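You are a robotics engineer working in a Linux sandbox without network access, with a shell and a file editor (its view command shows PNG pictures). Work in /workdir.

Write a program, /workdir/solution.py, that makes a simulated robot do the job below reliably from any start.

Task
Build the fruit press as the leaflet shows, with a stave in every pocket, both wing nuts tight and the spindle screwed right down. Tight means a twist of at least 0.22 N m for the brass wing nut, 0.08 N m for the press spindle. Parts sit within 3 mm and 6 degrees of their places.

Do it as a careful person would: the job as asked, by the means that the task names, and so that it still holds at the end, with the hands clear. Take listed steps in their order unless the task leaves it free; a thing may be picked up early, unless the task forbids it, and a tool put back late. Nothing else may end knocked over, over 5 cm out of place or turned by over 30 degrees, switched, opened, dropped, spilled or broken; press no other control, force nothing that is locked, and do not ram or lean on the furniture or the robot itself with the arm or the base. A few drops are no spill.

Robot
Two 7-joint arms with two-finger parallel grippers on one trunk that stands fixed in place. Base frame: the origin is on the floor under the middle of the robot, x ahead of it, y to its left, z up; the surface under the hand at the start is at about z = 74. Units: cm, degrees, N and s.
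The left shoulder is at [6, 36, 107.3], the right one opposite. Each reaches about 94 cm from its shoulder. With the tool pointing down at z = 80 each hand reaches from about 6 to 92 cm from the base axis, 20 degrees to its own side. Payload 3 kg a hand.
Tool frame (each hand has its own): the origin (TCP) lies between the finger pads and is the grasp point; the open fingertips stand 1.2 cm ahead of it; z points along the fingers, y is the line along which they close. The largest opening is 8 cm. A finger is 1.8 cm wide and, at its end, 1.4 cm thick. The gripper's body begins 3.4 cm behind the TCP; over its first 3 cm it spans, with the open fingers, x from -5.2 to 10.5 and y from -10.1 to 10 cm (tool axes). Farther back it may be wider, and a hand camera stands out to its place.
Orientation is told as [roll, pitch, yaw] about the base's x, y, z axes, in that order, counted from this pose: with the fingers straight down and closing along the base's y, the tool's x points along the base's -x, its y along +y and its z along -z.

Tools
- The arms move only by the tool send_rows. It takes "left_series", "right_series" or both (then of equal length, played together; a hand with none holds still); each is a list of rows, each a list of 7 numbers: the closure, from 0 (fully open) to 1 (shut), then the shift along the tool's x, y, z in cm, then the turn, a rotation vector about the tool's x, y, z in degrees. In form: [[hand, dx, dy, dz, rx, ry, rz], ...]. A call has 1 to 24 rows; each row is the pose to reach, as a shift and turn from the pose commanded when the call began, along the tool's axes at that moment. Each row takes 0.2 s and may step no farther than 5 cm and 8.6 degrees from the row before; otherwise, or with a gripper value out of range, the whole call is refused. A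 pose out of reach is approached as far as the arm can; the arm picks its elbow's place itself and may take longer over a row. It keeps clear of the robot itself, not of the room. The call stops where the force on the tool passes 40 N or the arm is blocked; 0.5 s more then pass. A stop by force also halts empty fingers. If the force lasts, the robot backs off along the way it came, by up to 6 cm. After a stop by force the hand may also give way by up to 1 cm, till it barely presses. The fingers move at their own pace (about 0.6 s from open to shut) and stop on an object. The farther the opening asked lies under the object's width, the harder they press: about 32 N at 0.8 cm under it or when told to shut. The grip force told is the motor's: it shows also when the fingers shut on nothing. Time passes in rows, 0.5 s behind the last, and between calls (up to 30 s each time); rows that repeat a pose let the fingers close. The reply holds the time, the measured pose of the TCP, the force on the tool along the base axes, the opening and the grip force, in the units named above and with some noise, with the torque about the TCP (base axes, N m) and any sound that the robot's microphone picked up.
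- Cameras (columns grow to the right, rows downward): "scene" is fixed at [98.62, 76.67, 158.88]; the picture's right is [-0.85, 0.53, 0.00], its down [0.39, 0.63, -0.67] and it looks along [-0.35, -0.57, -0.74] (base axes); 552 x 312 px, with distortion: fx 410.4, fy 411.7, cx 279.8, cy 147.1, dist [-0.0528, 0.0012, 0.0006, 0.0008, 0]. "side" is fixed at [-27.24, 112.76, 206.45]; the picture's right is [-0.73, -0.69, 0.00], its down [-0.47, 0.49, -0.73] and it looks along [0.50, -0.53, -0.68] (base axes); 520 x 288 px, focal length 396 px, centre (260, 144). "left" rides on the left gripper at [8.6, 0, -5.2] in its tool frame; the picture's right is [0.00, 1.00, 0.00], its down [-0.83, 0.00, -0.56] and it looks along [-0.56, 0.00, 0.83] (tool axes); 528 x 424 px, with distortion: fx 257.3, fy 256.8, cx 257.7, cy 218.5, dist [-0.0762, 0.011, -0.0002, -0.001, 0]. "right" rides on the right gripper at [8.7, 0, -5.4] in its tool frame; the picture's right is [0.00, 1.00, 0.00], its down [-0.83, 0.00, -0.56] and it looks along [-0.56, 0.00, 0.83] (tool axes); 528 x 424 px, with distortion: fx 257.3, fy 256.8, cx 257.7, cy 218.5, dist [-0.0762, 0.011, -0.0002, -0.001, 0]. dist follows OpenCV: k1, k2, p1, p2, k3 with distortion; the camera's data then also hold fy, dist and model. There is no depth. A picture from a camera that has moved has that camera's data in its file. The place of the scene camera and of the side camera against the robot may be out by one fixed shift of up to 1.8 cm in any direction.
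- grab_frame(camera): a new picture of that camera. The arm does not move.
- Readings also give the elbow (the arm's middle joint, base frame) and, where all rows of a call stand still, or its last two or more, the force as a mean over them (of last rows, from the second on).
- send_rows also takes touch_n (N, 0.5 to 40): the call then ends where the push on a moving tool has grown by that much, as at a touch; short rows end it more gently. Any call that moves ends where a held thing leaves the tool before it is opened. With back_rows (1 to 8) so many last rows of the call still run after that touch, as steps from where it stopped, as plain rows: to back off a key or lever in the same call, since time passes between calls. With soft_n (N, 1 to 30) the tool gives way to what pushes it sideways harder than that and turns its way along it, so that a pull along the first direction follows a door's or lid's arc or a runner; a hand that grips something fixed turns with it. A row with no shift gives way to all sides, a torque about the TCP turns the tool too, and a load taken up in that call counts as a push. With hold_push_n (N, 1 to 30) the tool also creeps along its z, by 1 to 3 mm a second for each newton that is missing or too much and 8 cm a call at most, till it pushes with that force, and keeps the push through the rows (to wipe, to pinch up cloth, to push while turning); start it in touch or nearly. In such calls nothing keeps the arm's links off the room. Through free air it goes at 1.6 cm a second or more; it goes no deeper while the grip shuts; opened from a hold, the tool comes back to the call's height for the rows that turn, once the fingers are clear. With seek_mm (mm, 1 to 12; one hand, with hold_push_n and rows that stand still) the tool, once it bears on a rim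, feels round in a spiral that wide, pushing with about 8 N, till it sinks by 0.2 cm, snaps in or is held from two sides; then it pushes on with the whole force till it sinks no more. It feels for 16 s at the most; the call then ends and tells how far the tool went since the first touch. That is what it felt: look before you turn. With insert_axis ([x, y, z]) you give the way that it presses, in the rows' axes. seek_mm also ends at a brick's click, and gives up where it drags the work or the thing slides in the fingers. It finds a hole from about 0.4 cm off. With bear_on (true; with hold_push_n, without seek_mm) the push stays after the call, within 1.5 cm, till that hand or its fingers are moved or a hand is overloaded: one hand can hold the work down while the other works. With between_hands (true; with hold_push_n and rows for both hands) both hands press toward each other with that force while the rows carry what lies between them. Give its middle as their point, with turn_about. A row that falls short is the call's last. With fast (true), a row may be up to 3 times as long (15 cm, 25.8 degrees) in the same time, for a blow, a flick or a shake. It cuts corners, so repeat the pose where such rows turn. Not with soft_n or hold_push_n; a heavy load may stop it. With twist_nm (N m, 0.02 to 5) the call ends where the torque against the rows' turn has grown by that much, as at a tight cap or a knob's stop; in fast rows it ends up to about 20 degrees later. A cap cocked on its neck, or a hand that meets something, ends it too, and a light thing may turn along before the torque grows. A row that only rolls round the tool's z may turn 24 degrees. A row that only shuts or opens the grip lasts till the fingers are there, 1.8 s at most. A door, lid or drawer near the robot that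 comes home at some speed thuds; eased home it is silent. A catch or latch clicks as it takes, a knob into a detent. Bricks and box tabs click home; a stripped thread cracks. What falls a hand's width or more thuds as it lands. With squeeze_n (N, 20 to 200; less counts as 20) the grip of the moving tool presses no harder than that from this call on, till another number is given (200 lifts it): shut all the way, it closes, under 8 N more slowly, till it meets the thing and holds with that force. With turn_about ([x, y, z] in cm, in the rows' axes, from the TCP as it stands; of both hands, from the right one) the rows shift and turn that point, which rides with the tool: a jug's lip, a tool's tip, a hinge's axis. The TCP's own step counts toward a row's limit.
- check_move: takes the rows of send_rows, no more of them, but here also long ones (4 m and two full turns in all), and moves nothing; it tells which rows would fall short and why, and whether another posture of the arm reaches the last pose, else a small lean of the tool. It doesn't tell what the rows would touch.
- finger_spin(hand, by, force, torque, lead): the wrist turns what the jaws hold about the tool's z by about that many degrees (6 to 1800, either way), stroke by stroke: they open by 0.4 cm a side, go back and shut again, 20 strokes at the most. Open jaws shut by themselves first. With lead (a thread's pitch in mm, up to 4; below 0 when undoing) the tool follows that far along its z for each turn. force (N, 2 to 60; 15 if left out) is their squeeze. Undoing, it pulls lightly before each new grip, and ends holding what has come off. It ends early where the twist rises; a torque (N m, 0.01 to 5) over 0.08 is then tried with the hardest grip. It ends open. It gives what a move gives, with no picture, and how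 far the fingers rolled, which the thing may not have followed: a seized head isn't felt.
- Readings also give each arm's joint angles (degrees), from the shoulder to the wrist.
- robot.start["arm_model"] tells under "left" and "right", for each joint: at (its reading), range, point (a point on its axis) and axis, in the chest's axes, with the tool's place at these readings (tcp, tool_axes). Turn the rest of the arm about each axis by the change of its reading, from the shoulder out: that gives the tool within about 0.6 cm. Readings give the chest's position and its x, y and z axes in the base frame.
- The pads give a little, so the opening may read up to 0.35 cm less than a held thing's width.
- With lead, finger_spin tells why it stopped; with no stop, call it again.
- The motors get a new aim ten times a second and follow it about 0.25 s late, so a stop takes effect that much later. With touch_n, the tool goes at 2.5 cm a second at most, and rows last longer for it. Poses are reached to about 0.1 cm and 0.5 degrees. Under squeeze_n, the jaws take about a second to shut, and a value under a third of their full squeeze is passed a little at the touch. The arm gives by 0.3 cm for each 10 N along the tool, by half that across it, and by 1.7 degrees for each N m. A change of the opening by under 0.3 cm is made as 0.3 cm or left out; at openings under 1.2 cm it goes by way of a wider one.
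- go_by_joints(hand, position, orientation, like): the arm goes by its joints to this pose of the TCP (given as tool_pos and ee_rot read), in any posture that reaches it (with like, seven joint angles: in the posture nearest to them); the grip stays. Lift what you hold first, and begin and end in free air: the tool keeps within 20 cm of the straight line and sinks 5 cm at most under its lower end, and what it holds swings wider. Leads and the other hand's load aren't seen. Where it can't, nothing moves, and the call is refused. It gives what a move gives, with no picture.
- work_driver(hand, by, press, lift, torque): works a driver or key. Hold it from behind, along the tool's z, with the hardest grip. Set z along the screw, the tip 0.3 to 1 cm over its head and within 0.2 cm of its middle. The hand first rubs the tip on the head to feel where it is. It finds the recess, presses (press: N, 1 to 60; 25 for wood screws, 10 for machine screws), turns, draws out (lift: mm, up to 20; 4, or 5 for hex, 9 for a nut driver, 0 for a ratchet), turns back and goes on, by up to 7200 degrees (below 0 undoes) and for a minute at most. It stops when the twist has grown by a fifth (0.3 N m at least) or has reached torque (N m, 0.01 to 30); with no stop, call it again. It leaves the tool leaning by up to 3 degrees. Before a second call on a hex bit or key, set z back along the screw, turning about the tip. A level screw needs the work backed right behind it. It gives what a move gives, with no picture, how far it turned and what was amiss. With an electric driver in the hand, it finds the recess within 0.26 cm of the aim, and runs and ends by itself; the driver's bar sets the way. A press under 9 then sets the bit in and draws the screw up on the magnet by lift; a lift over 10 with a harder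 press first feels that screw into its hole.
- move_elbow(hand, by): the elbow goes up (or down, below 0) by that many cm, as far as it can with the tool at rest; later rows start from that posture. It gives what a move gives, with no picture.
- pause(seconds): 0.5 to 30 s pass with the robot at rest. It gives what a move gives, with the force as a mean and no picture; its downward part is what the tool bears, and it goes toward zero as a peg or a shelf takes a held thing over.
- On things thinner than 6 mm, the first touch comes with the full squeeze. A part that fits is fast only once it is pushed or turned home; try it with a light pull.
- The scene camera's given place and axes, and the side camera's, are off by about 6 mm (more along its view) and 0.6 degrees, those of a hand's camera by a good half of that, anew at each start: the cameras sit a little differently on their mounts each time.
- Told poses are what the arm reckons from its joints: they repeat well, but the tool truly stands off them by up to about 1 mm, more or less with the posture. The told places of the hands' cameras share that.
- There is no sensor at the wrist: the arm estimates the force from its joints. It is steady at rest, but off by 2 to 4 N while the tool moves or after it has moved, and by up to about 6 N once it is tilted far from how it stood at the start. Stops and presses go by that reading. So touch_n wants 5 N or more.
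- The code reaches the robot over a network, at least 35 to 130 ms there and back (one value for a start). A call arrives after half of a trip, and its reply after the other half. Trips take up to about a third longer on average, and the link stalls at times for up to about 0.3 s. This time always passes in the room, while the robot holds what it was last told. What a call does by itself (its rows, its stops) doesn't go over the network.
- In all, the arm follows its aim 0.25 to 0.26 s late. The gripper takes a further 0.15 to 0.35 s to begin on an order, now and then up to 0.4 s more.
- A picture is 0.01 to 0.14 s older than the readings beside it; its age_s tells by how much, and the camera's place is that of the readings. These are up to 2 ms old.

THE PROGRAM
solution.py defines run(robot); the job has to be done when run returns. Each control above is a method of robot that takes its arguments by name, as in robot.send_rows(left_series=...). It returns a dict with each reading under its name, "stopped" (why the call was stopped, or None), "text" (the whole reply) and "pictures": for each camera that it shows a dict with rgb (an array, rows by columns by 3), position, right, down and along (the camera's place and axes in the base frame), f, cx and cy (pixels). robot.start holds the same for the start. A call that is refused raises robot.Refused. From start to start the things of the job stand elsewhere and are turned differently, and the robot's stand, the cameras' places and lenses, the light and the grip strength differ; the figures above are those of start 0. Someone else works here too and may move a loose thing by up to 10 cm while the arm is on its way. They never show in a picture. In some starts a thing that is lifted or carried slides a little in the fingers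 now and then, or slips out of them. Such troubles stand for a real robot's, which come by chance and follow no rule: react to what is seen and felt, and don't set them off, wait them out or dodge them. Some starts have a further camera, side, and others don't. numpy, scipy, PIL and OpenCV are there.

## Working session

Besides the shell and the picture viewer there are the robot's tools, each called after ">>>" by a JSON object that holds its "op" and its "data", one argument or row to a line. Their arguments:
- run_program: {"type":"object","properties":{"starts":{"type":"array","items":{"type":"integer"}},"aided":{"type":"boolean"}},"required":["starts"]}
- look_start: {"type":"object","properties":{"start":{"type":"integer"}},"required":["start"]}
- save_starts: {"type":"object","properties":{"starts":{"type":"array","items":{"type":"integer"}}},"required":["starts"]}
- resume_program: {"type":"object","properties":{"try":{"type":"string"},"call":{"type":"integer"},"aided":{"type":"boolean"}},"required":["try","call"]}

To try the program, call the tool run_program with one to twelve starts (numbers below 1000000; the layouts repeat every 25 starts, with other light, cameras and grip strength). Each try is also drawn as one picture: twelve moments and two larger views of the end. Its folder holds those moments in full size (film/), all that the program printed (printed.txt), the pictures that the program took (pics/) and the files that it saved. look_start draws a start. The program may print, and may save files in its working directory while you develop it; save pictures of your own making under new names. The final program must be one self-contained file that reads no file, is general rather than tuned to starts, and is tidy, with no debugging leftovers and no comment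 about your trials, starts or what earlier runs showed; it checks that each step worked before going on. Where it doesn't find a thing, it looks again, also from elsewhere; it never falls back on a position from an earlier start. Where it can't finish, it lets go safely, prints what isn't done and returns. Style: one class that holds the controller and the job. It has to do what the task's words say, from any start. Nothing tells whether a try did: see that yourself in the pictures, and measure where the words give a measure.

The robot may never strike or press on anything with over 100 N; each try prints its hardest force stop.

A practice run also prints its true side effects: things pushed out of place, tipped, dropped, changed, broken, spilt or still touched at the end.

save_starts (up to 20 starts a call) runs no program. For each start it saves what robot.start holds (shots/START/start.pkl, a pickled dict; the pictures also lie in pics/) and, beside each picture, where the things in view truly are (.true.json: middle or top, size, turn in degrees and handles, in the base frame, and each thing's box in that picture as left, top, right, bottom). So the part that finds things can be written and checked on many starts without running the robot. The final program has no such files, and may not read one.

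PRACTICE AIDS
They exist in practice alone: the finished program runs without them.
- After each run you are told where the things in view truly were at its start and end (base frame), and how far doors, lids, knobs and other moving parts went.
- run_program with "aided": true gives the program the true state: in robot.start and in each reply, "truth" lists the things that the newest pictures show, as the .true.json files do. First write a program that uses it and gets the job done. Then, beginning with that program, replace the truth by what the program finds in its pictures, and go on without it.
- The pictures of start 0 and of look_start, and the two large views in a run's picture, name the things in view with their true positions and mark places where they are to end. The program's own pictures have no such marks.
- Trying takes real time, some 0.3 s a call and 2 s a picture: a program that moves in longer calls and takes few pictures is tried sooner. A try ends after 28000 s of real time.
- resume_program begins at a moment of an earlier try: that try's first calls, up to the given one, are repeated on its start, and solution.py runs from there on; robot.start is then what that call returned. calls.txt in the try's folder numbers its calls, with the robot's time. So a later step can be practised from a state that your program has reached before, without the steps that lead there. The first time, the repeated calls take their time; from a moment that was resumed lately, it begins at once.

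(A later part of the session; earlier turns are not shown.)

```bash
cd /workdir; cat src/1_*.py src/2_*.py
```

```text
"""Builds the fruit press: pan, drain plate, twelve staves, hoop, pressure plate, beam, wing nuts, spindle.

Lengths are in cm and angles in degrees. A pose is a 4 x 4 matrix. A part's frame has its origin
in the middle of its underside and z up, as it sits in the finished press.
"""
import functools
import math
from types import SimpleNamespace

import cv2
import numpy as np
from scipy.ndimage import gaussian_filter, gaussian_filter1d, map_coordinates, median_filter
from scipy.spatial.transform import Rotation

TABLE = 74.0
UP = np.array([0.0, 0.0, 1.0])
TOOL_DOWN = np.diag([-1.0, 1.0, -1.0])


# ---------------------------------------------------------------- poses

def rotation(vector):
    return Rotation.from_rotvec(vector, degrees=True).as_matrix()


def rotvec(matrix):
    return Rotation.from_matrix(matrix[:3, :3]).as_rotvec(degrees=True)


def frame(position=(0, 0, 0), axes=None):
    pose = np.eye(4)
    pose[:3, 3] = position
    if axes is not None:
        pose[:3, :3] = axes
    return pose


def upright(x=0.0, y=0.0, z=0.0, yaw=0.0):
    return frame((x, y, z), rotation(UP * yaw))


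def tool_at(position, yaw, pitch=0.0):
    """Tool pose; the pitch leans it about the closing line, and above 0 it raises the camera."""
    return frame(position, rotation(UP * yaw) @ rotation((0, pitch, 0)) @ TOOL_DOWN)


def raised(pose, height):
    return frame(UP * height) @ pose


def inverse(pose):
    return frame(-pose[:3, 3] @ pose[:3, :3], pose[:3, :3].T)


def transform(pose, points):
    return np.asarray(points, float) @ pose[:3, :3].T + pose[:3, 3]


def nudged(pose, step, axes=np.eye(3)):
    """The pose shifted by step[:3] and turned about its own origin by step[3:6], along the given axes."""
    return frame(pose[:3, 3] + axes @ step[:3], rotation(axes @ step[3:6]) @ pose[:3, :3])


def between(start, end, share):
    return nudged(start, share * np.r_[end[:3, 3] - start[:3, 3], rotvec(end @ inverse(start))])


def unit(vector):
    return vector / np.linalg.norm(vector)


def heading(angle):
    return np.array([math.cos(math.radians(angle)), math.sin(math.radians(angle)), 0.0])


def bearing(vector):
    return math.degrees(math.atan2(vector[1], vector[0]))


def yaw_of(pose):
    return bearing(pose[:3, 1]) - 90


def lean_of(pose):
    return math.degrees(math.acos(min(1.0, abs(pose[2, 2]))))


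def wrapped(angle, period=360):
    return (angle + period / 2) % period - period / 2


def apart(pose, other):
    return float(np.linalg.norm(pose[:2, 3] - other[:2, 3]))


# ---------------------------------------------------------------- the parts

POST, POST_SHOULDER, POST_TIP = 11.0, 13.2, 15.4
PAN_FLOOR, PAN_RIM, POCKET_RADIUS = 3.0, 4.6, 5.25
STAVE, RACK_FLOOR, RACK_TOP = 9.0, 0.5, 2.3
DRAIN_TOP, PLATE_TOP, HOOP_TOP, BEAM_TOP, BUSH_TOP = 2.6, 5.35, 1.7, 1.4, 2.4
NUT_TOP, BLOCK_TOP = 1.12, 4.87
THREAD_START, THREAD_DEPTH, HUB_BOTTOM, HANDLE, SPINDLE_TOP, HUB_RADIUS = 2.0, 3.1, 4.3, 6.3, 7.0, 1.2
HOOP_LIP, NUT_GRIP, SPINDLE_GRIP = 1.4, 1.45, 6.5
POCKETS = [upright(*POCKET_RADIUS * heading(15 + 30 * k)[:2], PAN_FLOOR, 105 + 30 * k) for k in range(12)]
SLOTS = [upright(5.4 * (i - 1.5), 5.0 * (j - 1), RACK_FLOOR) for j in range(3) for i in range(4)]
SPINDLE_LYING = frame((0, HANDLE, HUB_RADIUS), rotation((90, 0, 0)))
NUT_LYING = [frame(UP * height, rotation((lean, 0, 0))) @ upright(z=-1) for height, lean in ((0.8, 97), (0.68, 122))]
STAVE_FLIPS = [upright(z=STAVE / 2) @ frame(axes=rotation(turn)) @ upright(z=-STAVE / 2) for turn in np.vstack([np.zeros(3), 180 * np.eye(3)])]
# The eight ways in which a stave lies along x with its middle over the origin, and how wide it is then.
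STAVE_LYING = [(frame(UP * half, rotation((0, end, 0)) @ rotation(UP * (roll + turn))) @ upright(z=-STAVE / 2), width)
               for roll, half, width in ((90, 0.45, 2.2), (0, 1.1, 0.9)) for turn in (0, 180) for end in (90, -90)]

# How deep a threaded part goes before its thread meets, its height when home, its pitch, how far the fingers must rise to pass
# over it, and the twist (N m) to leave it with.
THREADS = {"nut": SimpleNamespace(depth=0.8, home=POST_SHOULDER + BEAM_TOP, pitch=0.125, rise=0.0, twist=0.45),
           "spindle": SimpleNamespace(depth=THREAD_DEPTH, home=POST_SHOULDER + BUSH_TOP - HUB_BOTTOM, pitch=0.175, rise=2.4, twist=0.25)}

# Where each part is set down in the pan's frame, in the leaflet's order; threaded parts are screwed on from there.
SEATS = {name: [pose @ upright(yaw=yaw) for yaw in range(0, 360, period)] for name, (pose, period) in {
    "drain": (upright(z=PAN_FLOOR), 15),
    **{f"stave {k + 1}": (POCKETS[(k + 6) % 12], 180) for k in range(12)},
    "hoop": (upright(z=PAN_FLOOR + STAVE - HOOP_LIP, yaw=90), 180),
    "plate": (upright(z=PAN_FLOOR + DRAIN_TOP), 15),
    "beam": (upright(z=POST_SHOULDER), 180),
    "first nut": (upright(POST, 0, POST_TIP - 0.05), 30),
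    "second nut": (upright(-POST, 0, POST_TIP - 0.05), 30),
    "spindle": (upright(z=POST_SHOULDER + BUSH_TOP - THREAD_DEPTH), 30),
}.items()}


# An edge is a row of nine numbers: a point, its tangent, and the normal along which the colour fades.

def line(start, end, normal, count, trim=0.2):
    start, end = np.array(start, float), np.array(end, float)
    points = start + np.linspace(trim, 1 - trim, count)[:, None] * (end - start)
    return np.c_[points, np.tile(unit(end - start), (count, 1)), np.tile(normal, (count, 1))]


def circle(radius, z, sign, count, x=0.0):
    outward = np.array([heading(360 * (k + 0.5) / count) for k in range(count)])
    return np.c_[outward * radius + (x, 0, z), np.cross(UP, outward), outward * sign]


def rectangle(dx, dy, z, sign, count_x, count_y, x=0.0):
    sides = [line((x - dx, s * dy, z), (x + dx, s * dy, z), (0, s * sign, 0), count_x, 0.6 / max(count_x, 1)) for s in (1, -1)]
    ends = [line((x + s * dx, -dy, z), (x + s * dx, dy, z), (s * sign, 0, 0), count_y, 0.6 / count_y) for s in (1, -1)]
    return np.vstack(sides + ends)


def placed(pose, edges):
    return np.c_[transform(pose, edges[:, :3]), edges[:, 3:6] @ pose[:3, :3].T, edges[:, 6:] @ pose[:3, :3].T]


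def corners(dx, dy, z):
    return [(sx * dx, sy * dy, z) for sx in (1, -1) for sy in (1, -1)]


def outline(vertices, eye, spacing=0.45, shortest=0.5):
    """The silhouette of a convex body as it is seen from the eye."""
    vertices = np.array(vertices, float)
    middle = vertices.mean(0)
    local = (vertices - eye) @ np.linalg.svd((middle - eye)[None])[2].T
    ring = vertices[cv2.convexHull(np.float32(local[:, 1:] / local[:, :1]), returnPoints=False).ravel()]
    edges = []
    for start, end in zip(ring, np.roll(ring, 1, 0)):
        normal, length = np.cross(end - start, start - eye), np.linalg.norm(end - start)
        if length > shortest:
            count = max(2, round(length / spacing))
            edges.append(line(start, end, unit(normal) * np.sign(normal @ (start - middle)), count, 0.6 / count))
    return np.vstack(edges)


WING = [(0.75, 0.2), (1.4, 0.55), (1.7, 1.1), (1.7, 2.04), (1.25, 2.04), (0.75, NUT_TOP)]
HANDLE_CORNERS = corners(3.9, 0.4, HANDLE - 0.6) + corners(3.9, 0.6, HANDLE - 0.4) + corners(3.9, 0.6, HANDLE + 0.4) + corners(3.9, 0.4, HANDLE + 0.6)
STAVE_CORNERS = corners(0.95, 0.3, 0) + corners(1.1, 0.45, 0.25) + corners(1.1, 0.45, STAVE - 0.25) + corners(0.95, 0.3, STAVE)


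def flanks(radius, bottom, top, eye, count):
    """The two straight sides of an upright cylinder as it is seen from the eye."""
    spread = math.degrees(math.acos(min(1.0, radius / max(np.linalg.norm(eye[:2]), 1e-6))))
    sides = [heading(bearing(eye) + s * spread) for s in (1, -1)]
    return np.vstack([line(radius * n + UP * bottom, radius * n + UP * top, n, count, 0.1) for n in sides])


def end_arc(radius, z, sign, eye, count):
    """The part of an upright cylinder's upper or lower end that is turned to the eye."""
    edges = circle(radius, z, 1, count)
    edges = edges[((eye - edges[:, :3]) * edges[:, 6:]).sum(1) > 0.3 * np.linalg.norm(eye[:2])]
    edges[:, 6:] = sign * UP
    return edges


def unhidden(edges, eye, low, high):
    """Those of the edges that a box does not hide from the eye."""
    shares = (np.array([low, high])[:, None] - eye) / (edges[:, :3] - eye + 1e-9)
    enters, leaves = shares.min(0).max(1), shares.max(0).min(1)
    return edges[(enters > leaves) | (enters > 0.999)]


def facing(edges, eye, sign=1):
    return edges[sign * ((eye - edges[:, :3]) * edges[:, 6:]).sum(1) > 0]


def resting(kind, pose):
    """How a part comes to rest on the bare table when it is let go at a pose."""
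    ways = {"stave": [lying for lying, _ in STAVE_LYING], "spindle": [SPINDLE_LYING, np.eye(4)], "nut": NUT_LYING + [np.eye(4)]}.get(kind, [np.eye(4)])
    way = max(ways, key=lambda way: way[2, :3] @ pose[2, :3])
    turned = pose @ inverse(way)
    return upright(*transform(turned, transform(way, SOLIDS[kind].mean(0)) * UP)[:2], TABLE, yaw_of(turned)) @ way


def pan_edges(empty):
    """The sharp edges of the pan's rim and of the pockets that are still empty."""
    z = PAN_RIM - PAN_FLOOR
    pocket = np.vstack([rectangle(1.12, 0.47, z, -1, 4, 2)] + [line((-1.1, y, z), (1.1, y, z), (0, y, 0), 3) for y in (0.81, -0.86)])
    return np.vstack([placed(POCKETS[k], pocket) for k in empty] + [circle(7.18, PAN_RIM - 0.41, -1, 48)])


def rack_edges(eye, staves):
    """The rack's outline, the staves that stand in it at those poses, and its empty slots."""
    outlines = [placed(pose, outline(STAVE_CORNERS, transform(inverse(pose), eye))) for pose in staves]
    slots = [placed(slot, rectangle(1.2, 0.55, RACK_TOP - RACK_FLOOR, -1, 5, 3)) for slot in SLOTS if all(apart(slot, pose) > 1 for pose in staves)]
    return edges_of("rack", eye) + [(edges[edges[:, 2] > RACK_TOP + 0.5], "yellow") for edges in outlines] + [(edges, "R") for edges in slots]


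def post_edges(eye, bare):
    """The sides of the posts and, while they are bare, their shoulders and studs."""
    def post(eye):
        top = [facing(circle(0.89, POST_SHOULDER, 1, 16), eye), flanks(0.385, POST_SHOULDER + 0.8, POST_TIP - 0.3, eye, 3),
               facing(circle(0.3, POST_TIP, 1, 8), eye, -1)]
        return np.vstack([flanks(0.89, 5, POST_SHOULDER - 0.4, eye, 10)] + top * bare)
    return np.vstack([placed(upright(x), post(eye - (x, 0, 0))) for x in (POST, -POST)])


def edges_of(kind, eye):
    """The edges that a part shows to an eye in its own frame, with the colour channel that shows each set."""
    if kind == "pan":
        rim, arms = circle(7.58, PAN_RIM - 0.45, 1, 72), rectangle(12.7, 1.85, 2.5, 1, 30, 5)
        return [(facing(np.vstack([rim[abs(rim[:, 1]) > 2.2], arms[abs(arms[:, 0]) > 8.3]]), eye, -1), "red")]
    if kind == "drain":
        return [(circle(4.35, 0.4, 1, 48), "any"), (facing(circle(1.78, DRAIN_TOP - 0.1, 1, 32), eye), "any")]
    if kind == "plate":
        far = facing(circle(4.52, 1.28, 1, 60), eye, -1)
        far = far[abs(far[:, :3] @ heading(bearing(eye) + 90)) > 2.2]
        return [(np.vstack([far, facing(circle(4.52, 0.08, 1, 60), eye)]), "yellow"), (circle(1.18, PLATE_TOP - 0.05, 1, 20), "any")]
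    if kind == "hoop":
        outer = np.vstack([facing(circle(6.35, HOOP_TOP, 1, 72), eye, -1), facing(circle(6.35, 0, 1, 72), eye)])
        lip = facing(circle(4.88, HOOP_LIP, -1, 60), eye)
        inner = np.vstack([facing(circle(4.88, HOOP_TOP, -1, 60), eye, -1), lip[((eye - lip[:, :3]) * lip[:, 6:]).sum(1) < 0.6 * (eye[2] - HOOP_LIP)]])
        lugs = np.vstack([outline(np.add(corners(1, 0.97, 0.3) + corners(1, 0.97, HOOP_TOP), (x, 0, 0)), eye, 0.25) for x in (7.25, -7.25)])
        return [(np.vstack([outer[abs(outer[:, 1]) > 1.5], inner, lugs[abs(lugs[:, 0]) > 7]]), "red")]
    if kind == "beam":
        far, near = facing(rectangle(12.6, 1.6, BEAM_TOP, 1, 36, 5), eye, -1), facing(rectangle(12.6, 1.6, 0, 1, 36, 5), eye)
        return [(np.vstack([far[abs(far[:, 0]) > 3], near]), "red"),
                (np.vstack([circle(0.46, BEAM_TOP, -1, 8, x) for x in (POST, -POST)]), "R"),
                (np.vstack([circle(1.5, BUSH_TOP, 1, 28), circle(0.88, BUSH_TOP, -1, 16)]), "any")]
    if kind == "nut":
        wings = np.vstack([outline([(s * x, y, z) for x, z in WING for y in (0.19, -0.19)], eye, 0.25, 0.3) for s in (1, -1)])
        wings = wings[abs(wings[:, 0]) > 0.95]
        if eye[2] < 0.25 * np.linalg.norm(eye) or abs(eye[1]) > 0.9 * np.linalg.norm(eye):
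            body = outline(np.vstack([circle(0.87, 0, 1, 12), circle(0.74, NUT_TOP, 1, 12)])[:, :3], eye, 0.2, 0.1)
            return [(np.vstack([body[(abs(body[:, 0]) < 0.5) | (body[:, 2] < 0.1)], wings]), "yellow")]
        body = np.vstack([facing(circle(0.87, 0, 1, 24), eye), facing(circle(0.74, NUT_TOP, 1, 24), eye, -1)])
        return [(circle(0.42, NUT_TOP, -1, 14), "R"), (np.vstack([body[abs(body[:, 1]) > 0.4], wings]), "yellow")]
    if kind == "block":
        return [(rectangle(0.8, 0.8, BLOCK_TOP, -1, 5, 5), "R"), (rectangle(3.2, 3.2, BLOCK_TOP, 1, 8, 8), "any")]
    if kind == "stave":
        return [(outline(STAVE_CORNERS, eye), "wood")]
    if kind == "held stave":
        return [(outline(STAVE_CORNERS, eye), "all")] + edges_of("stave tip", eye)
    if kind == "stave tip":
        edges = outline(STAVE_CORNERS, eye, 0.06)
        return [(edges[(edges[:, 2] < 0.3) & (abs(edges[:, 4]) > 0.9)], "all")]
    if kind == "rack":
        return [(outline(corners(10.35, 6.55, 0) + corners(10.35, 6.55, RACK_TOP), eye, 0.25), "dark")]
    if kind == "spindle":
        handle, bar = outline(HANDLE_CORNERS, eye, 0.3), ((-4, -0.7, HANDLE - 0.6), (4, 0.7, HANDLE + 0.6))
        handle = handle[abs(handle[:, 0]) > 1.5]
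        if eye[2] - SPINDLE_TOP > 0.9 * np.linalg.norm(eye[:2]):
            return [(handle, "any"), (circle(1.18, SPINDLE_TOP - 0.08, 1, 30), "grey")]
        ends = [end_arc(HUB_RADIUS, HUB_BOTTOM, -1, eye, 24), end_arc(HUB_RADIUS, SPINDLE_TOP, 1, eye, 24)]
        sides = [flanks(HUB_RADIUS, HUB_BOTTOM, HANDLE - 0.6, eye, 5), flanks(0.52, 0.2, THREAD_START, eye, 6), end_arc(0.42, 0, -1, eye, 16)]
        return [(handle, "dark"), (unhidden(np.vstack(ends), eye, *bar), "grey"), (unhidden(np.vstack(sides), eye, *bar), "any")]
    raise KeyError(kind)


def shape_of(kind, pose=np.eye(4)):
    """A function that gives the edges of a part at a pose for any eye."""
    return lambda eye: [(placed(pose, edges), name) for edges, name in edges_of(kind, transform(inverse(pose), eye))]


def pattern_of(kind, x, y):
    """A part from above as layers: height over the table, colour class, where that is and where it is not."""
    r, ax, ay = np.hypot(x, y), abs(x), abs(y)
    if kind == "pan":
        arms, spout = (ax > 8) & (ax < 12.5) & (ay < 1.6), (ax < 0.9) & (y > 7.8) & (y < 9.8)
        return [(4.2, "red", r < 7.3, (r > 8.6) & (r < 10) & (ay > 3) & (ax > 2)),
                (2.6, "red", arms, (ax > 9.5) & (ax < 12.5) & (ay > 2.6) & (ay < 4)),
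                (3.8, "red", spout, spout[::-1, ::-1])]
    if kind == "hoop":
        lugs = (ax > 6.8) & (ax < 8.2) & (ay < 0.9)
        return [(1.4, "red", (r > 4.9) & (r < 6.3), (r < 3.8) | (r > 7.3) & (r < 8.3) & (ay > 2)),
                (1.4, "red", lugs, (ax > 7.2) & (ax < 8.4) & (ay > 1.7) & (ay < 3))]
    if kind == "beam":
        return [(1.3, "red", (ax > 2) & (ax < 12.3) & (ay < 1.4), (ax < 15) & (ay < 3.6) & ((ax > 13.3) | (ay > 2.5))),
                (2.5, "yellow", (r > 0.9) & (r < 1.5), (r > 2.3) & (r < 3.3))]
    if kind == "plate":
        return [(1.3, "yellow", (r > 2) & (r < 4.4), (r > 5.4) & (r < 6.4))]
    if kind == "drain":
        return [(0.4, "steel", (r > 1.8) & (r < 4.3), (r > 5) & (r < 6.2))]
    if kind == "nut":
        return [(1.5, "yellow", (r < 0.8) | (ax < 1.7) & (ay < 0.3), (r < 3.4) & ((r > 2.5) | (ay > 1.4)))]
    if kind == "block":
        square = np.maximum(ax, ay)
        return [(BLOCK_TOP, "warm", (square > 1.2) & (square < 3.1), (square > 4.6) & (square < 5.6)),
                (BLOCK_TOP, "hole", square < 0.7, (square > 1.2) & (square < 2.4))]
    if kind == "rack":
        tops = (abs(wrapped(x - 2.7, 5.4)) < 1.1) & (abs(wrapped(y, 5.0)) < 0.45) & (ax < 10) & (ay < 7)
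        return [(RACK_TOP, "warm", (ax < 10.2) & (ay < 6.4), (ax < 12.6) & (ay < 8.8) & ((ax > 11.2) | (ay > 7.4))),
                (RACK_FLOOR + STAVE, "yellow", tops, (ax < 13) & (ay < 9) & ~tops)]
    if kind == "leaflet":
        return [(0.5, "steel", (x > 0.5) & (x < 2) & (ay < 20.5), (x > -3) & (x < -1) & (ay < 20.5) | (x > 0) & (x < 2) & (ay > 22) & (ay < 25))]
    handle = (ax > 1.4) & (ax < 3.8) & (ay < 0.55)
    if kind == "lying spindle":
        return [(1.4, "black", handle, (ax < 0.9) & (y > -0.5) & (y < 2) | (ax > 1.9) & (ax < 3.8) & (y > 1.4) & (y < 2.6)),
                (1.4, "steel", (ax < 0.9) & (y > -0.5) & (y < 2) | (ax < 0.5) & (y > 2) & (y < 6.3),
                 (ax > 1.8) & (ax < 3) & (y > -0.5) & (y < 6.3))]
    if kind == "standing spindle":
        return [(SPINDLE_TOP, "black", handle, (r < 1) | (ax < 3.8) & (ay > 1.5) & (ay < 2.5)),
                (SPINDLE_TOP, "steel", r < 1.1, (r > 1.7) & (r < 2.7))]
    raise KeyError(kind)


ROOM = {"beam": 1, "hoop": 4, "rack": 5, "plate": 3, "block": 2.5, "drain": 3.5, "nut": 0.7, "lying spindle": 0.1}
COLOURS = {"drain": "steel", "stave": "wood", "hoop": "red", "plate": "yellow", "beam": "red", "nut": "yellow", "spindle": "steel"}
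SYMMETRY = {"pan": 360, "hoop": 180, "beam": 180, "plate": 0, "drain": 0, "nut": 180, "block": 90, "rack": 180,
            "lying spindle": 360, "standing spindle": 180}


def box_points(low, high, spacing=0.18):
    grid = np.stack(np.meshgrid(*[np.linspace(a, b, math.ceil((b - a) / spacing) + 1) for a, b in zip(low, high)]), -1).reshape(-1, 3)
    return grid[(np.isclose(grid, low) | np.isclose(grid, high)).any(1)]


def tube_points(inner, outer, bottom, top, x=0.0, spacing=0.18):
    def ring(radius, z):
        angles = np.linspace(0, 2 * np.pi, math.ceil(2 * np.pi * radius / spacing) + 2)
        return np.c_[x + radius * np.cos(angles), radius * np.sin(angles), np.full(len(angles), z)]
    return np.vstack([ring(r, z) for r in np.linspace(inner, outer, math.ceil((outer - inner) / spacing) + 1) for z in (bottom, top)]
                     + [ring(outer, z) for z in np.arange(bottom, top, spacing)])


SOLIDS = {name: np.vstack(pieces) for name, pieces in {
    "pan": [tube_points(4.45, 7.6, 0, PAN_RIM), tube_points(0, 4.45, 0, PAN_FLOOR), box_points((-1, 7, 2), (1, 10.1, 4)),
            box_points((-12.8, -1.9, 0), (12.8, 1.9, 2.6))]
    + [tube_points(0, r, 2.6, top, x) for x in (POST, -POST) for r, top in ((0.9, POST_SHOULDER), (0.4, POST_TIP))],
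    "drain": [tube_points(0, 4.35, 0, 0.4), tube_points(0, 1.8, 0, DRAIN_TOP)],
    "plate": [tube_points(0, 4.55, 0, 1.4), tube_points(0, 1.2, 0, PLATE_TOP)],
    "hoop": [tube_points(4.85, 6.4, 0, HOOP_TOP)] + [box_points((x - 1, -1, 0), (x + 1, 1, HOOP_TOP)) for x in (7.35, -7.35)],
    "beam": [box_points((-12.5, -1.6, 0), (12.5, 1.6, BEAM_TOP)), tube_points(0, 1.5, 0, BUSH_TOP)],
    "nut": [tube_points(0, 0.87, 0, NUT_TOP), box_points((-1.72, -0.2, 0.5), (1.72, 0.2, 2.05))],
    "block": [box_points((-3.2, -3.2, 0), (3.2, 3.2, BLOCK_TOP))],
    "rack": [box_points((-10.4, -6.6, 0), (10.4, 6.6, RACK_TOP))],
    "stave": [box_points((-1.1, -0.45, 0), (1.1, 0.45, STAVE))],
    "spindle": [tube_points(0, 0.62, 0, HUB_BOTTOM), tube_points(0, HUB_RADIUS, HUB_BOTTOM, SPINDLE_TOP),
                box_points((-3.9, -0.6, HANDLE - 0.6), (3.9, 0.6, HANDLE + 0.6))],
    "leaflet": [np.array([(x, y, min(1.8 * x, 28)) for x in np.arange(0, 18, 0.18) for y in np.arange(-21.5, 21.5, 0.18)])],
}.items()}
```

```bash
cd /workdir; cat src/3_*.py src/4_*.py
```

```text
# ---------------------------------------------------------------- pictures

CAMERA = np.array([8.6, 0.0, -5.2])
CAMERA_AXIS = np.array([-0.56, 0.0, 0.83])
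CELL = 0.25


def finger_boxes(gap):
    """The fingers in the tool frame, as pairs of corners; the one at -y is the mirror image."""
    return [((-0.9, gap / 2, back), (0.9, gap / 2 + thickness, ahead))
            for back, ahead, thickness in ((-0.8, 1.2, 1.5), (-2.1, -0.8, 2.2), (-3.4, -2.1, 2.9))]


def make_view(picture, lens, tool, gap):
    """A hand camera's picture; the lens holds what has been learnt about that camera."""
    u, _, vt = np.linalg.svd(np.array([picture["right"], picture["down"], picture["along"]], float).T)
    view = SimpleNamespace(rgb=picture["rgb"].astype(np.float32), lens=lens, tool=tool, cache={},
                           told=frame(transform(tool, lens.place), u @ vt),
                           focal=np.array([picture["f"], picture.get("fy", picture["f"])]),
                           centre=np.array([picture["cx"], picture["cy"]]),
                           distortion=np.array(picture.get("dist", np.zeros(5)), float))
    view.open = np.ones(view.rgb.shape[:2], np.uint8)
    view.open[:3] = view.open[-28:] = view.open[:, :3] = view.open[:, -3:] = 0
    for low, high in finger_boxes(gap):
        for side in (1, -1):
            corners = [(x, side * y, z) for x in (low[0], high[0]) for y in (low[1], high[1]) for z in (low[2], high[2])]
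            hull = cv2.convexHull(project(view, transform(tool, corners)).astype(np.int32))
            cv2.fillConvexPoly(view.open, hull, 0)
            cv2.polylines(view.open, [hull], True, 0, 7)
    return view


def camera_pose(view, mount=None):
    mount = view.lens.mount if mount is None else mount
    return view.told @ frame(mount[:3], rotation(mount[3:6]))


def project(view, points, mount=None):
    camera = camera_pose(view, mount)
    local = (points - camera[:3, 3]) @ camera[:3, :3]
    x, y = np.moveaxis(np.clip(local[..., :2] / np.maximum(local[..., 2:], 0.5), -2, 2), -1, 0)
    k1, k2, p1, p2, k3 = view.distortion
    r2 = x * x + y * y
    radial = 1 + r2 * (k1 + r2 * (k2 + r2 * k3))
    bent = np.stack([x * radial + 2 * p1 * x * y + p2 * (r2 + 2 * x * x),
                     y * radial + 2 * p2 * x * y + p1 * (r2 + 2 * y * y)], -1)
    return bent * view.focal + view.centre


def sample(image, pixels, method=cv2.INTER_LINEAR):
    pixels = pixels.astype(np.float32)
    return cv2.remap(image, pixels[..., 0], pixels[..., 1], method, borderMode=cv2.BORDER_REPLICATE)


def in_sight(view, pixels):
    u, v = np.moveaxis(np.rint(pixels).astype(int), -1, 0)
    return view.open[v.clip(0, view.open.shape[0] - 1), u.clip(0, view.open.shape[1] - 1)] > 0


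def channel(view, name):
    """A picture's brightness in one mix of colours, or in several, for finding edges."""
    if name not in view.cache:
        wood = (-1, 3, -2)
        weights = {"R": (1, 0, 0), "red": (0.8, -1.1, 0), "yellow": (0.3, 0.7, -1), "wood": wood, "grey": (0.4, 0.3, 0.3),
                   "any": (0.4, 0.3, 0.3), "dark": (-0.4, -0.3, -0.3), "all": np.c_[np.eye(3), wood]}
        view.cache[name] = view.rgb @ np.float32(weights[name])
    return view.cache[name]


def hues(view):
    logs = np.log(cv2.GaussianBlur(view.rgb, (0, 0), 0.6) + 8)
    return np.dstack([logs[..., 0] - logs[..., 1], logs[..., 1] - logs[..., 2]]), logs.mean(2)


def colour_class(view, name):
    """How much each pixel belongs to a class of colours, from 0 to 1."""
    if "classes" not in view.cache:
        def ramp(value, width):
            return np.clip(value / width, 0, 1).astype(np.float32)
        hue, light = hues(view)
        a, b = np.moveaxis(hue - view.lens.table_hue, -1, 0)
        around = median_filter(cv2.resize(light, None, fx=0.125, fy=0.125, interpolation=cv2.INTER_AREA), 11)
        contrast = light - cv2.resize(around, light.shape[::-1])
        red, plain = ramp(a - b - 0.12, 0.25), 1 - ramp(abs(a + b) - 0.22, 0.15)
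        view.cache["classes"] = {
            "red": red, "yellow": ramp(b - 0.22, 0.2) * ramp(b - a, 0.12), "warm": ramp(a + b - 0.22, 0.2) * (1 - red),
            "wood": ramp(b - 0.15, 0.12) * ramp(b - a, 0.08),
            "steel": ramp(contrast - 0.02, 0.2) * plain, "black": ramp(-contrast - 0.2, 0.4) * plain,
            "hole": ramp(cv2.GaussianBlur(light, (0, 0), 6) - light - 0.1, 0.4)}
    return view.cache["classes"][name]


def plan_view(views, xs, ys, height, name, cover=None):
    """One class of colours on a level plane, merged from all pictures in which the cover does not hide it."""
    points = np.stack([*np.meshgrid(xs, ys, indexing="ij"), np.full((len(xs), len(ys)), TABLE + height)], -1)
    total, weights = 0, 1e-12
    for view in views:
        pixels = project(view, points)
        weight = in_sight(view, pixels) / ((points - view.told[:3, 3]) ** 2).sum(-1) ** 2
        weight *= unobstructed(view, points, cover)
        total, weights = total + weight * sample(colour_class(view, name), pixels), weights + weight
    return (total / weights).astype(np.float32)


def detect(views, kind, region, count=1, allowed=None, yaws=None, cover=None):
    """The best matches (score, pose) of a part on the table, within the region (x0, x1, y0, y1) and where allowed."""
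    size = {"pan": 13.5, "beam": 15.5, "rack": 16, "hoop": 9, "leaflet": 25}.get(kind, 7)
    xs, ys = (np.arange(low - size, high + size, CELL) for low, high in (region[:2], region[2:]))
    half = round(size / CELL)
    u, v = np.meshgrid(*[np.arange(-half, half + 1) * CELL] * 2, indexing="ij")
    planes = [plan_view(views, xs, ys, height, name, cover) for height, name, _, _ in pattern_of(kind, u, v)]
    best, best_yaw = -np.inf, 0
    for yaw in np.arange(0, max(SYMMETRY[kind], 1), 4 if size > 10 else 7.5) if yaws is None else yaws:
        c, s = heading(yaw)[:2]
        layers = pattern_of(kind, c * u + s * v, c * v - s * u)
        score = sum(cv2.matchTemplate(plane, (inside / inside.sum() - outside / outside.sum()).astype(np.float32), cv2.TM_CCORR)
                    for plane, (_, _, inside, outside) in zip(planes, layers)) / len(layers)
        best_yaw, best = np.where(score > best, yaw, best_yaw), np.maximum(best, score)
    xs, ys, matches = xs[half:-half], ys[half:-half], []
    if allowed is not None:
        best[~allowed(np.stack(np.meshgrid(xs, ys, indexing="ij"), -1))] = -np.inf
    for _ in range(count):
        i, j = np.unravel_index(best.argmax(), best.shape)
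        matches.append((float(best[i, j]), upright(xs[i], ys[j], TABLE, best_yaw[i, j])))
        best[np.hypot(xs[:, None] - xs[i], ys - ys[j]) < 3] = -np.inf
    return matches


def carve(views, name, region, cover, alike, cell):
    """Points in the space over the region, and how surely each holds something of a class of colours.

    Two pictures must show the colour there, other than on the things that are alike, and none may show another.
    """
    points = np.stack(np.meshgrid(np.arange(*region[:2], cell), np.arange(*region[2:], cell), TABLE + np.arange(cell / 2, 14, cell), indexing="ij"), -1)
    support = veto = 0
    for view in views:
        pixels = project(view, points)
        colour = sample(colour_class(view, name), pixels.reshape(len(pixels), -1, 2)).reshape(points.shape[:3])
        shown = in_sight(view, pixels) & unobstructed(view, points, cover, 1.0)
        support, veto = support + shown * colour * unobstructed(view, points, alike, -100), veto + shown * (1 - colour)
    return points, np.clip(support - 1, 0, 1) * np.clip(1.2 - 1.5 * veto, 0, 1)


def detect_staves(views, region, cover, alike, count=3, cell=0.5):
    """The best matches (score, pose) of a stave that lies, leans or stands anywhere in the region; its roll is left open."""
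    points, solid = carve(views, "wood", region, cover, alike, cell)
    solid = gaussian_filter(solid, 1.0, mode="constant")
    ways = np.array([rotation(UP * yaw) @ rotation((0, lean, 0)) for lean in range(0, 91, 10)
                     for yaw in np.arange(0, 360, 10 / max(heading(lean)[1], 0.03))])
    matches = []
    while len(matches) < count and solid.max() > 0.1:
        middles = np.argwhere(solid > 0.5 * solid.max())
        middles = middles[::math.ceil(len(middles) / 500)]
        steps = np.linspace(-0.45, 0.45, 9)[:, None, None] * STAVE / cell * ways[:, :, 2]
        scores = map_coordinates(solid, np.moveaxis(middles[:, None, None] + steps, -1, 0), order=1).mean(1)
        k, way = np.unravel_index(scores.argmax(), scores.shape)
        pose = frame(points[tuple(middles[k])], ways[way]) @ upright(z=-STAVE / 2)
        matches.append((float(scores[k, way]), pose))
        local = transform(inverse(pose), points)
        solid[(np.hypot(local[..., 0], local[..., 1]) < 2) & (abs(local[..., 2] - STAVE / 2) < 6)] = 0
    return matches


def find_edges(view, edges, name, reach, mount):
    """Looks along each edge's normal for the nearest strong step: its pixel, the normal, whether there is one.

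    In several colours at once, for the outline of a plain body, it takes the first strong step on the way out.
    """
    pixels = project(view, edges[:, :3], mount)
    along = project(view, edges[:, :3] + 0.02 * edges[:, 3:6], mount) - pixels
    along /= np.linalg.norm(along, axis=1)[:, None] + 1e-9
    normal = np.c_[-along[:, 1], along[:, 0]]
    normal *= np.where(((project(view, edges[:, :3] + 0.02 * edges[:, 6:], mount) - pixels) * normal).sum(1) < 0, -1, 1)[:, None]
    steps = np.arange(-reach - 2, reach + 2.01, 0.25)
    track = pixels[:, None] + steps[:, None] * normal[:, None]
    profile = sum(sample(channel(view, name), track + k * along[:, None], cv2.INTER_CUBIC) for k in (-1, 0, 1)) / 3
    slope = -4 * gaussian_filter1d(profile, 2.0, axis=1, order=1)
    if name in ("any", "all"):
        slope = abs(slope) if name == "any" else np.sqrt((slope ** 2).mean(2))
    peak = (slope >= np.roll(slope, 1, 1)) & (slope >= np.roll(slope, -1, 1)) & (abs(steps) <= reach)
    if name == "all":
        peak &= slope > np.maximum(0.3 * (slope * peak).max(1, keepdims=True), 3.5)
        peak &= peak.cumsum(1) == 1
    row, at = np.arange(len(edges)), np.where(peak, slope * np.exp(-0.5 * (steps / reach) ** 2), -1).argmax(1).clip(1, len(steps) - 2)
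    before, top, after = slope[row, at - 1], slope[row, at], slope[row, at + 1]
    offset = steps[at] + 0.125 * (before - after) / np.minimum(before - 2 * top + after, -1e-6)
    return pixels + offset[:, None] * normal, normal, peak[row, at] & (top > 2.0)


def depth_map(view, points):
    """How far the nearest of the points is in each patch of 4 x 4 pixels and its neighbours."""
    depth = np.full((view.rgb.shape[0] // 4 + 2, view.rgb.shape[1] // 4 + 2), 999, np.float32)
    ahead = (points - view.told[:3, 3]) @ view.told[:3, 2] > 2
    np.minimum.at(depth, patches(view, points[ahead]), np.linalg.norm(points[ahead] - view.told[:3, 3], axis=1))
    return cv2.erode(depth, np.ones((3, 3)))


def unobstructed(view, points, cover, margin=0.0):
    """Which of the points lie in front of the cover's, or by less than the margin behind them."""
    nearest = np.inf if cover is None else depth_map(view, cover)[patches(view, points)]
    return np.linalg.norm(points - view.told[:3, 3], axis=-1) < nearest + margin


def patches(view, points):
    u, v = np.moveaxis(project(view, points) // 4, -1, 0).astype(int) + 1
    return v.clip(0, view.rgb.shape[0] // 4 + 1), u.clip(0, view.rgb.shape[1] // 4 + 1)


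def fit(views, shape, pose, spread, reaches=(4, 3, 2, 1.5), axes=np.eye(3), cover=None, mount_spread=None):
    """Fits a pose to the edges in the views; returns it, the share of its edges that were found, and the mount.

    shape(eye) gives the edges, spread how far each of the six freedoms (along the axes) is likely to be off,
    cover the points of things that may hide it. With mount_spread the camera's mount is fitted as well.
    """
    sigma = np.r_[spread, [] if mount_spread is None else mount_spread]
    free = np.flatnonzero(sigma)
    state = np.r_[np.zeros(6), [] if mount_spread is None else views[0].lens.mount]
    depths = [None if cover is None else depth_map(view, cover) for view in views]

    def mount_of(values):
        return None if mount_spread is None else values[6:]

    def misses(values):
        moved = nudged(pose, values, axes)
        return np.concatenate([((project(view, transform(moved, points), mount_of(values)) - pixels) * normals).sum(1)
                               for view, points, pixels, normals in found])

    for reach in reaches:
        now, found, expected = nudged(pose, state, axes), [], 0
        for view, depth in zip(views, depths):
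            eye = camera_pose(view, mount_of(state))[:3, 3]
            for local, name in shape(transform(inverse(now), eye)):
                edges = placed(now, local)
                shown = in_sight(view, project(view, edges[:, :3], mount_of(state)))
                if depth is not None:
                    shown &= np.linalg.norm(edges[:, :3] - view.told[:3, 3], axis=1) < depth[patches(view, edges[:, :3])] + 1.8
                if shown.any():
                    pixels, normals, good = find_edges(view, edges[shown], name, reach, mount_of(state))
                    found.append((view, local[shown][good, :3], pixels[good], normals[good]))
                    expected += shown.sum()
        if sum(len(points) for _, points, _, _ in found) < 8:
            return pose, 0.0, mount_of(state)
        for _ in range(3):
            miss = misses(state)
            slopes = np.stack([(misses(state + 1e-4 * np.eye(len(state))[k]) - miss) / 1e-4 for k in free], 1)
            weight, stiffness = 1 / (1 + (4 * miss / reach) ** 2), (0.35 / sigma[free]) ** 2
            state[free] -= np.linalg.solve(slopes.T @ (slopes * weight[:, None]) + np.diag(stiffness),
                                           slopes.T @ (miss * weight) + stiffness * state[free])
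    return nudged(pose, state, axes), float((abs(misses(state)) < 0.6 * reaches[-1]).sum() / expected), mount_of(state)


def best_fit(fits):
    return max(fits, key=lambda result: result[1])


def colour_share(views, kind, pose, cover):
    """How much of a part's colour the pictures show where it would be seen at a pose."""
    points, values = transform(pose, SOLIDS[kind][::3]), []
    for view in views:
        pixels = project(view, points)
        shown = in_sight(view, pixels) & unobstructed(view, points, cover, 0.5)
        values += list(sample(colour_class(view, COLOURS[kind]), pixels[None])[0][shown])
    return np.mean(values) if len(values) > 20 else 0.0


def table_front(views):
    """The x of the table's near edge, before which the tiled floor shows."""
    xs = np.arange(25, 75, CELL)
    floor = np.median(plan_view(views, xs, np.arange(-35, 35, 1.0), 0, "warm"), axis=1) > 0.4
    return xs[np.cumsum(np.where(floor, 1.0, -1.0) * (np.cumsum(floor) > 0)).argmax()]


def table_side(views, front, start):
    """The y of the table's side that lies outward of the start, less a margin; the start if that side doesn't show."""
    ys = start + np.sign(start) * np.arange(0, 30, 0.5)
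    floor = np.median(plan_view(views, np.arange(front + 2, 95), ys, 0, "warm"), axis=0) > 0.4
    return ys[max(0, floor.argmax() - 6)]


def table_hue(views):
    """The table's colour as a camera shows it."""
    points = np.array([(x, y, TABLE) for x in range(60, 85) for y in range(-55, 55, 2)])
    pixels = [project(view, points) for view in views]
    return np.median(np.vstack([sample(hues(view)[0], at[None])[0][in_sight(view, at)] for view, at in zip(views, pixels)]), axis=0)


# ---------------------------------------------------------------- room for the hands

SHOULDERS = {"left": np.array([6.0, 36.0, 107.3]), "right": np.array([6.0, -36.0, 107.3])}
WRIST_MIDDLE, WRIST_RANGE = {"left": -45.0, "right": 45.0}, 152.0
WRIST_REACH, STROKE_END, ARM_GIVE = 71.3, -110.0, 1.7
MAP_CORNER, MAP_CELL, MAP_SHAPE = np.array([10.0, -95.0]), 0.2, (600, 950)
HAND = np.vstack([box_points((-2, -10.1, -5), (2, 10.1, -3.4), 0.55), box_points((-3.2, -10.1, -10), (3.2, 10.1, -5), 0.8),
                  box_points((-5.2, -3, -8), (-3.2, 3, -4.2), 0.7), box_points((3, -2.3, -9), (8.5, 2.3, -5), 0.7),
                  box_points((8.5, -2.3, -8), (10.6, 2.3, -4), 0.6), box_points((-4, -9.5, -16), (4, 9.5, -10), 0.8),
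                  tube_points(4.8, 4.8, -26, -10, spacing=0.8)])


SEARCH = ((0, 0), (0, 0), (1, 0), (-1, 0), (0, 1), (0, -1), (1, 1), (-1, -1), (1, -1), (-1, 1), (2, 0), (-2, 0), (0, 2), (0, -2))


def cells(points):
    index = np.rint((points[..., :2] - MAP_CORNER) / MAP_CELL).astype(int)
    return index[..., 0].clip(0, MAP_SHAPE[0] - 1), index[..., 1].clip(0, MAP_SHAPE[1] - 1)


def terrain_of(things):
    """Maps of the table: the things' heights with a slim and with a wide margin, and the distance to the nearest."""
    height = np.zeros(MAP_SHAPE, np.float32)
    for thing in things:
        points = transform(thing.pose, SOLIDS[thing.kind])
        np.maximum.at(height, cells(points), points[:, 2])
    slim, wide = (cv2.dilate(height, cv2.getStructuringElement(cv2.MORPH_ELLIPSE, (n, n))) for n in (3, 15))
    return SimpleNamespace(slim=np.maximum(slim, TABLE), wide=wide, costs={},
                           distance=cv2.distanceTransform(np.uint8(slim == 0), cv2.DIST_L2, 5) * MAP_CELL)


def wrist_of(hand, tool):
    """Where the wrist stands for a tool pose, and how far its last joint is from the middle of its range."""
    along = tool[:3, 2]
    flange = tool[:3, 3] - 20.7 * along
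    outward = flange - SHOULDERS[hand]
    outward = unit(outward - along * (outward @ along))
    roll = math.degrees(math.atan2(np.cross(outward, tool[:3, 0]) @ along, -outward @ tool[:3, 0]))
    return flange - 8.8 * outward, wrapped(roll - WRIST_MIDDLE[hand])


def slack(hand, tool):
    """How much farther the arm could stretch at a tool pose; below 0 where it can't take the pose."""
    wrist, roll = wrist_of(hand, tool)
    stretch = np.linalg.norm(wrist - SHOULDERS[hand])
    return WRIST_REACH - stretch if abs(roll) < WRIST_RANGE and stretch > 24 else -99.0


def within_reach(hand, tool):
    """The tool pose, drawn in towards the shoulder as far as the arm needs it to be."""
    stretch = wrist_of(hand, tool)[0] - SHOULDERS[hand]
    return frame(-stretch * (1, 1, 0) * max(0.0, 1 - WRIST_REACH / np.linalg.norm(stretch))) @ tool


@functools.cache
def hand_points(gap):
    finger = np.vstack([box_points(low, high, 0.45) for low, high in finger_boxes(gap)])
    return np.vstack([finger, finger * (1, -1, 1), HAND])


def arm_points(hand, tool, gap):
    """Points on the fingers, the hand and the underside of the wrist and forearm, which is less certain as the tool leans."""
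    wrist = wrist_of(hand, tool)[0]
    forearm = unit(unit(SHOULDERS[hand] - wrist) + (0, SHOULDERS[hand][1] / 300, 0.36))
    along, across = (grid.reshape(-1, 1) for grid in np.meshgrid(np.arange(-4, 21.0), np.arange(-12, 13.0)))
    depth = 5.2 + np.linalg.norm(tool[:2, 2]) * abs(across) / 6 + np.minimum(along, 0) / 2
    underside = wrist + along * forearm + across * unit(np.cross(tool[:3, 2], forearm)) - depth * UP
    return np.vstack([transform(tool, hand_points(round(gap, 1))), underside])


def awkwardness(hand, tool, gap, terrain):
    """A cost for putting the hand there from above: high when stretched or close to things, infinite when it can't."""
    key = hand, gap, np.rint(100 * tool).astype(np.int32).tobytes()
    if key not in terrain.costs:
        terrain.costs[key] = effort(hand, tool, gap, terrain)
    return terrain.costs[key]


def effort(hand, tool, gap, terrain):
    spare = slack(hand, tool)
    if spare < 0 or tool[2, 2] > -0.6:
        return math.inf
    points = arm_points(hand, tool, gap)
    at = cells(points)
    if (points[:, 2] - terrain.slim[at]).min() < 0.12:
        return math.inf
    near = (points[:, 2] - terrain.wide[at] < 0.6).sum()
    outward = tool[:3, 2] @ heading(bearing(tool[:3, 3] - SHOULDERS[hand])) if spare > 15 else 0.0
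    across = -tool[1, 3] * np.sign(SHOULDERS[hand][1])
    return (0.25 * max(0.0, 4 - spare) + 0.4 * math.log1p(near) + 0.5 * (wrist_of(hand, tool)[1] / WRIST_RANGE) ** 2
            + 4 * max(0.0, outward - 0.45) + max(0.0, across - 5) / 8)


def fitting_grasps(kind):
    """The holds that a part can be put into the press with."""
    return [grasp for grasp in grasps_of(kind) if grasp.fits]


@functools.cache
def grasps_of(kind):
    """The ways to hold a part: the tool's pose in its frame, the width held, the opening to come with, a cost, and whether the
    part can be put into the press with it. A threaded part is put in with the tool along its axis, for the wrist to turn it."""
    def leaning(position, yaws, pitches, width, opening, cost=0.0, fits=True, lying=np.eye(4)):
        return [SimpleNamespace(tool=inverse(lying) @ tool_at(position, yaw, pitch), width=width, opening=opening,
                                cost=cost + abs(pitch) / 15, fits=fits) for yaw in yaws for pitch in pitches]
    around, both = range(0, 360, 15), (0, 180)
    if kind == "pan":
        return leaning((0, 0, PAN_RIM + 0.05), range(15, 360, 30), (0, 10, 20, 30, -10, -20), 3.2, 3.2)
    if kind == "drain":
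        fingertips = [grasp for yaw in around for grasp in leaning(0.9 * heading(yaw) + 2.75 * UP, (yaw,), (14, 18, 22, 26), 3.56, 5.6, 3, False)]
        return leaning((0, 0, 2.1), around, (0, 12, 22, 30, 36, -12), 3.56, 5.6) + fingertips
    if kind == "plate":
        return leaning((0, 0, 4.9), around, (0, 12, 22, 32, 42, 48, -12), 2.4, 4.8)
    if kind == "hoop":
        lugs = [grasp for side in (1, -1) for yaw in both for pitch, x, z in ((0, 7.6, 1.5), (12, 7.7, 1.5), (22, 7.85, 1.6), (32, 8.0, 1.65), (-12, 7.7, 1.5))
                for grasp in leaning((side * x, 0, z), (yaw,), (pitch,), 2.0, 3.8, 0.0 if (side > 0) == (yaw == 0) else 1.5)]
        return lugs + [grasp for angle in around if abs(wrapped(angle, 180)) >= 30
                       for grasp in leaning(5.62 * heading(angle) + 1.64 * UP, (angle + 90, angle - 90), (0, 15, 30), 1.55, 3.6, 1.0, False)]
    if kind == "beam":
        return leaning((0, 0, 1.7), both, (0, 12, 22, 32, 42, -12), 3.2, 5.4)
    if kind == "stave":
        grasps = leaning((0, 0, STAVE - 0.3), both, (0,), 0.9, 3.4)
        for lying, width in STAVE_LYING:
            for x, pitch in ((3.4, 40), (3.5, 55), (3.7, 70), (3.9, 88), (3, 20), (3, 0), (0, 0), (0, -12), (0, 25)):
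                for higher in (0, 0.25):
                    height = 0.14 + higher + heading(pitch) @ (1.2, 0.9, 0)
                    grasps += leaning((x, 0, height), (0,), (pitch,), width, width + 1.5, 4 * higher - pitch / 15, False, lying)
        return grasps
    if kind == "nut":
        fallen = [grasp for yaw, pitch, y, z in ((-90, 46, -0.6, 1.63), (-90, 20, -0.2, 1.58), (-90, 0, -0.4, 1.35), (90, 0, -0.4, 1.35), (90, -26, -0.2, 1.62))
                  for lying in NUT_LYING for higher in (0, 0.3) for grasp in leaning((0, y, z + higher), (yaw,), (pitch,), 3.4, 4.8, 3 + 4 * higher, False, lying)]
        return (leaning((0, 0, NUT_GRIP), both, (0,), 1.7, 3.2) + leaning((0, 0, NUT_GRIP), (20, -20, 160, 200), (0,), 1.7, 3.4, 0.8)
                + leaning((0, 0, 2.1), (90, -90), (0,), 3.4, 4.8, 1.5) + leaning((0, 0, 2.1), (90, -90), (15, 30, -15), 3.4, 4.8, 1.5, False) + fallen)
    if kind == "spindle":
        grasps = leaning((0, 0, SPINDLE_GRIP), both, (0,), 2.4, 4.6) + leaning((0, 2.1, 1.63), (-90,), (40,), 2.4, 4.4, -2, False, SPINDLE_LYING)
        for yaw, pitch, y in ((90, 0, 1.9), (90, 15, 2.1), (90, 30, 2.25), (-90, 0, 1.9), (-90, -12, 2.15)):
            for shift, width in ((0, 2.4), (1.5, 1.3)):
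                grasps += leaning((0, y + shift, 1.63), (yaw,), (pitch,), width, width + 1.4, (1.7 + shift) / 2, False, SPINDLE_LYING)
        return grasps + [grasp for x in (2.7, -2.7) for grasp in leaning((x, 0, 1.62), both, (0,), 1.2, 2.6, 2.5, False, SPINDLE_LYING)]
    raise KeyError(kind)
```

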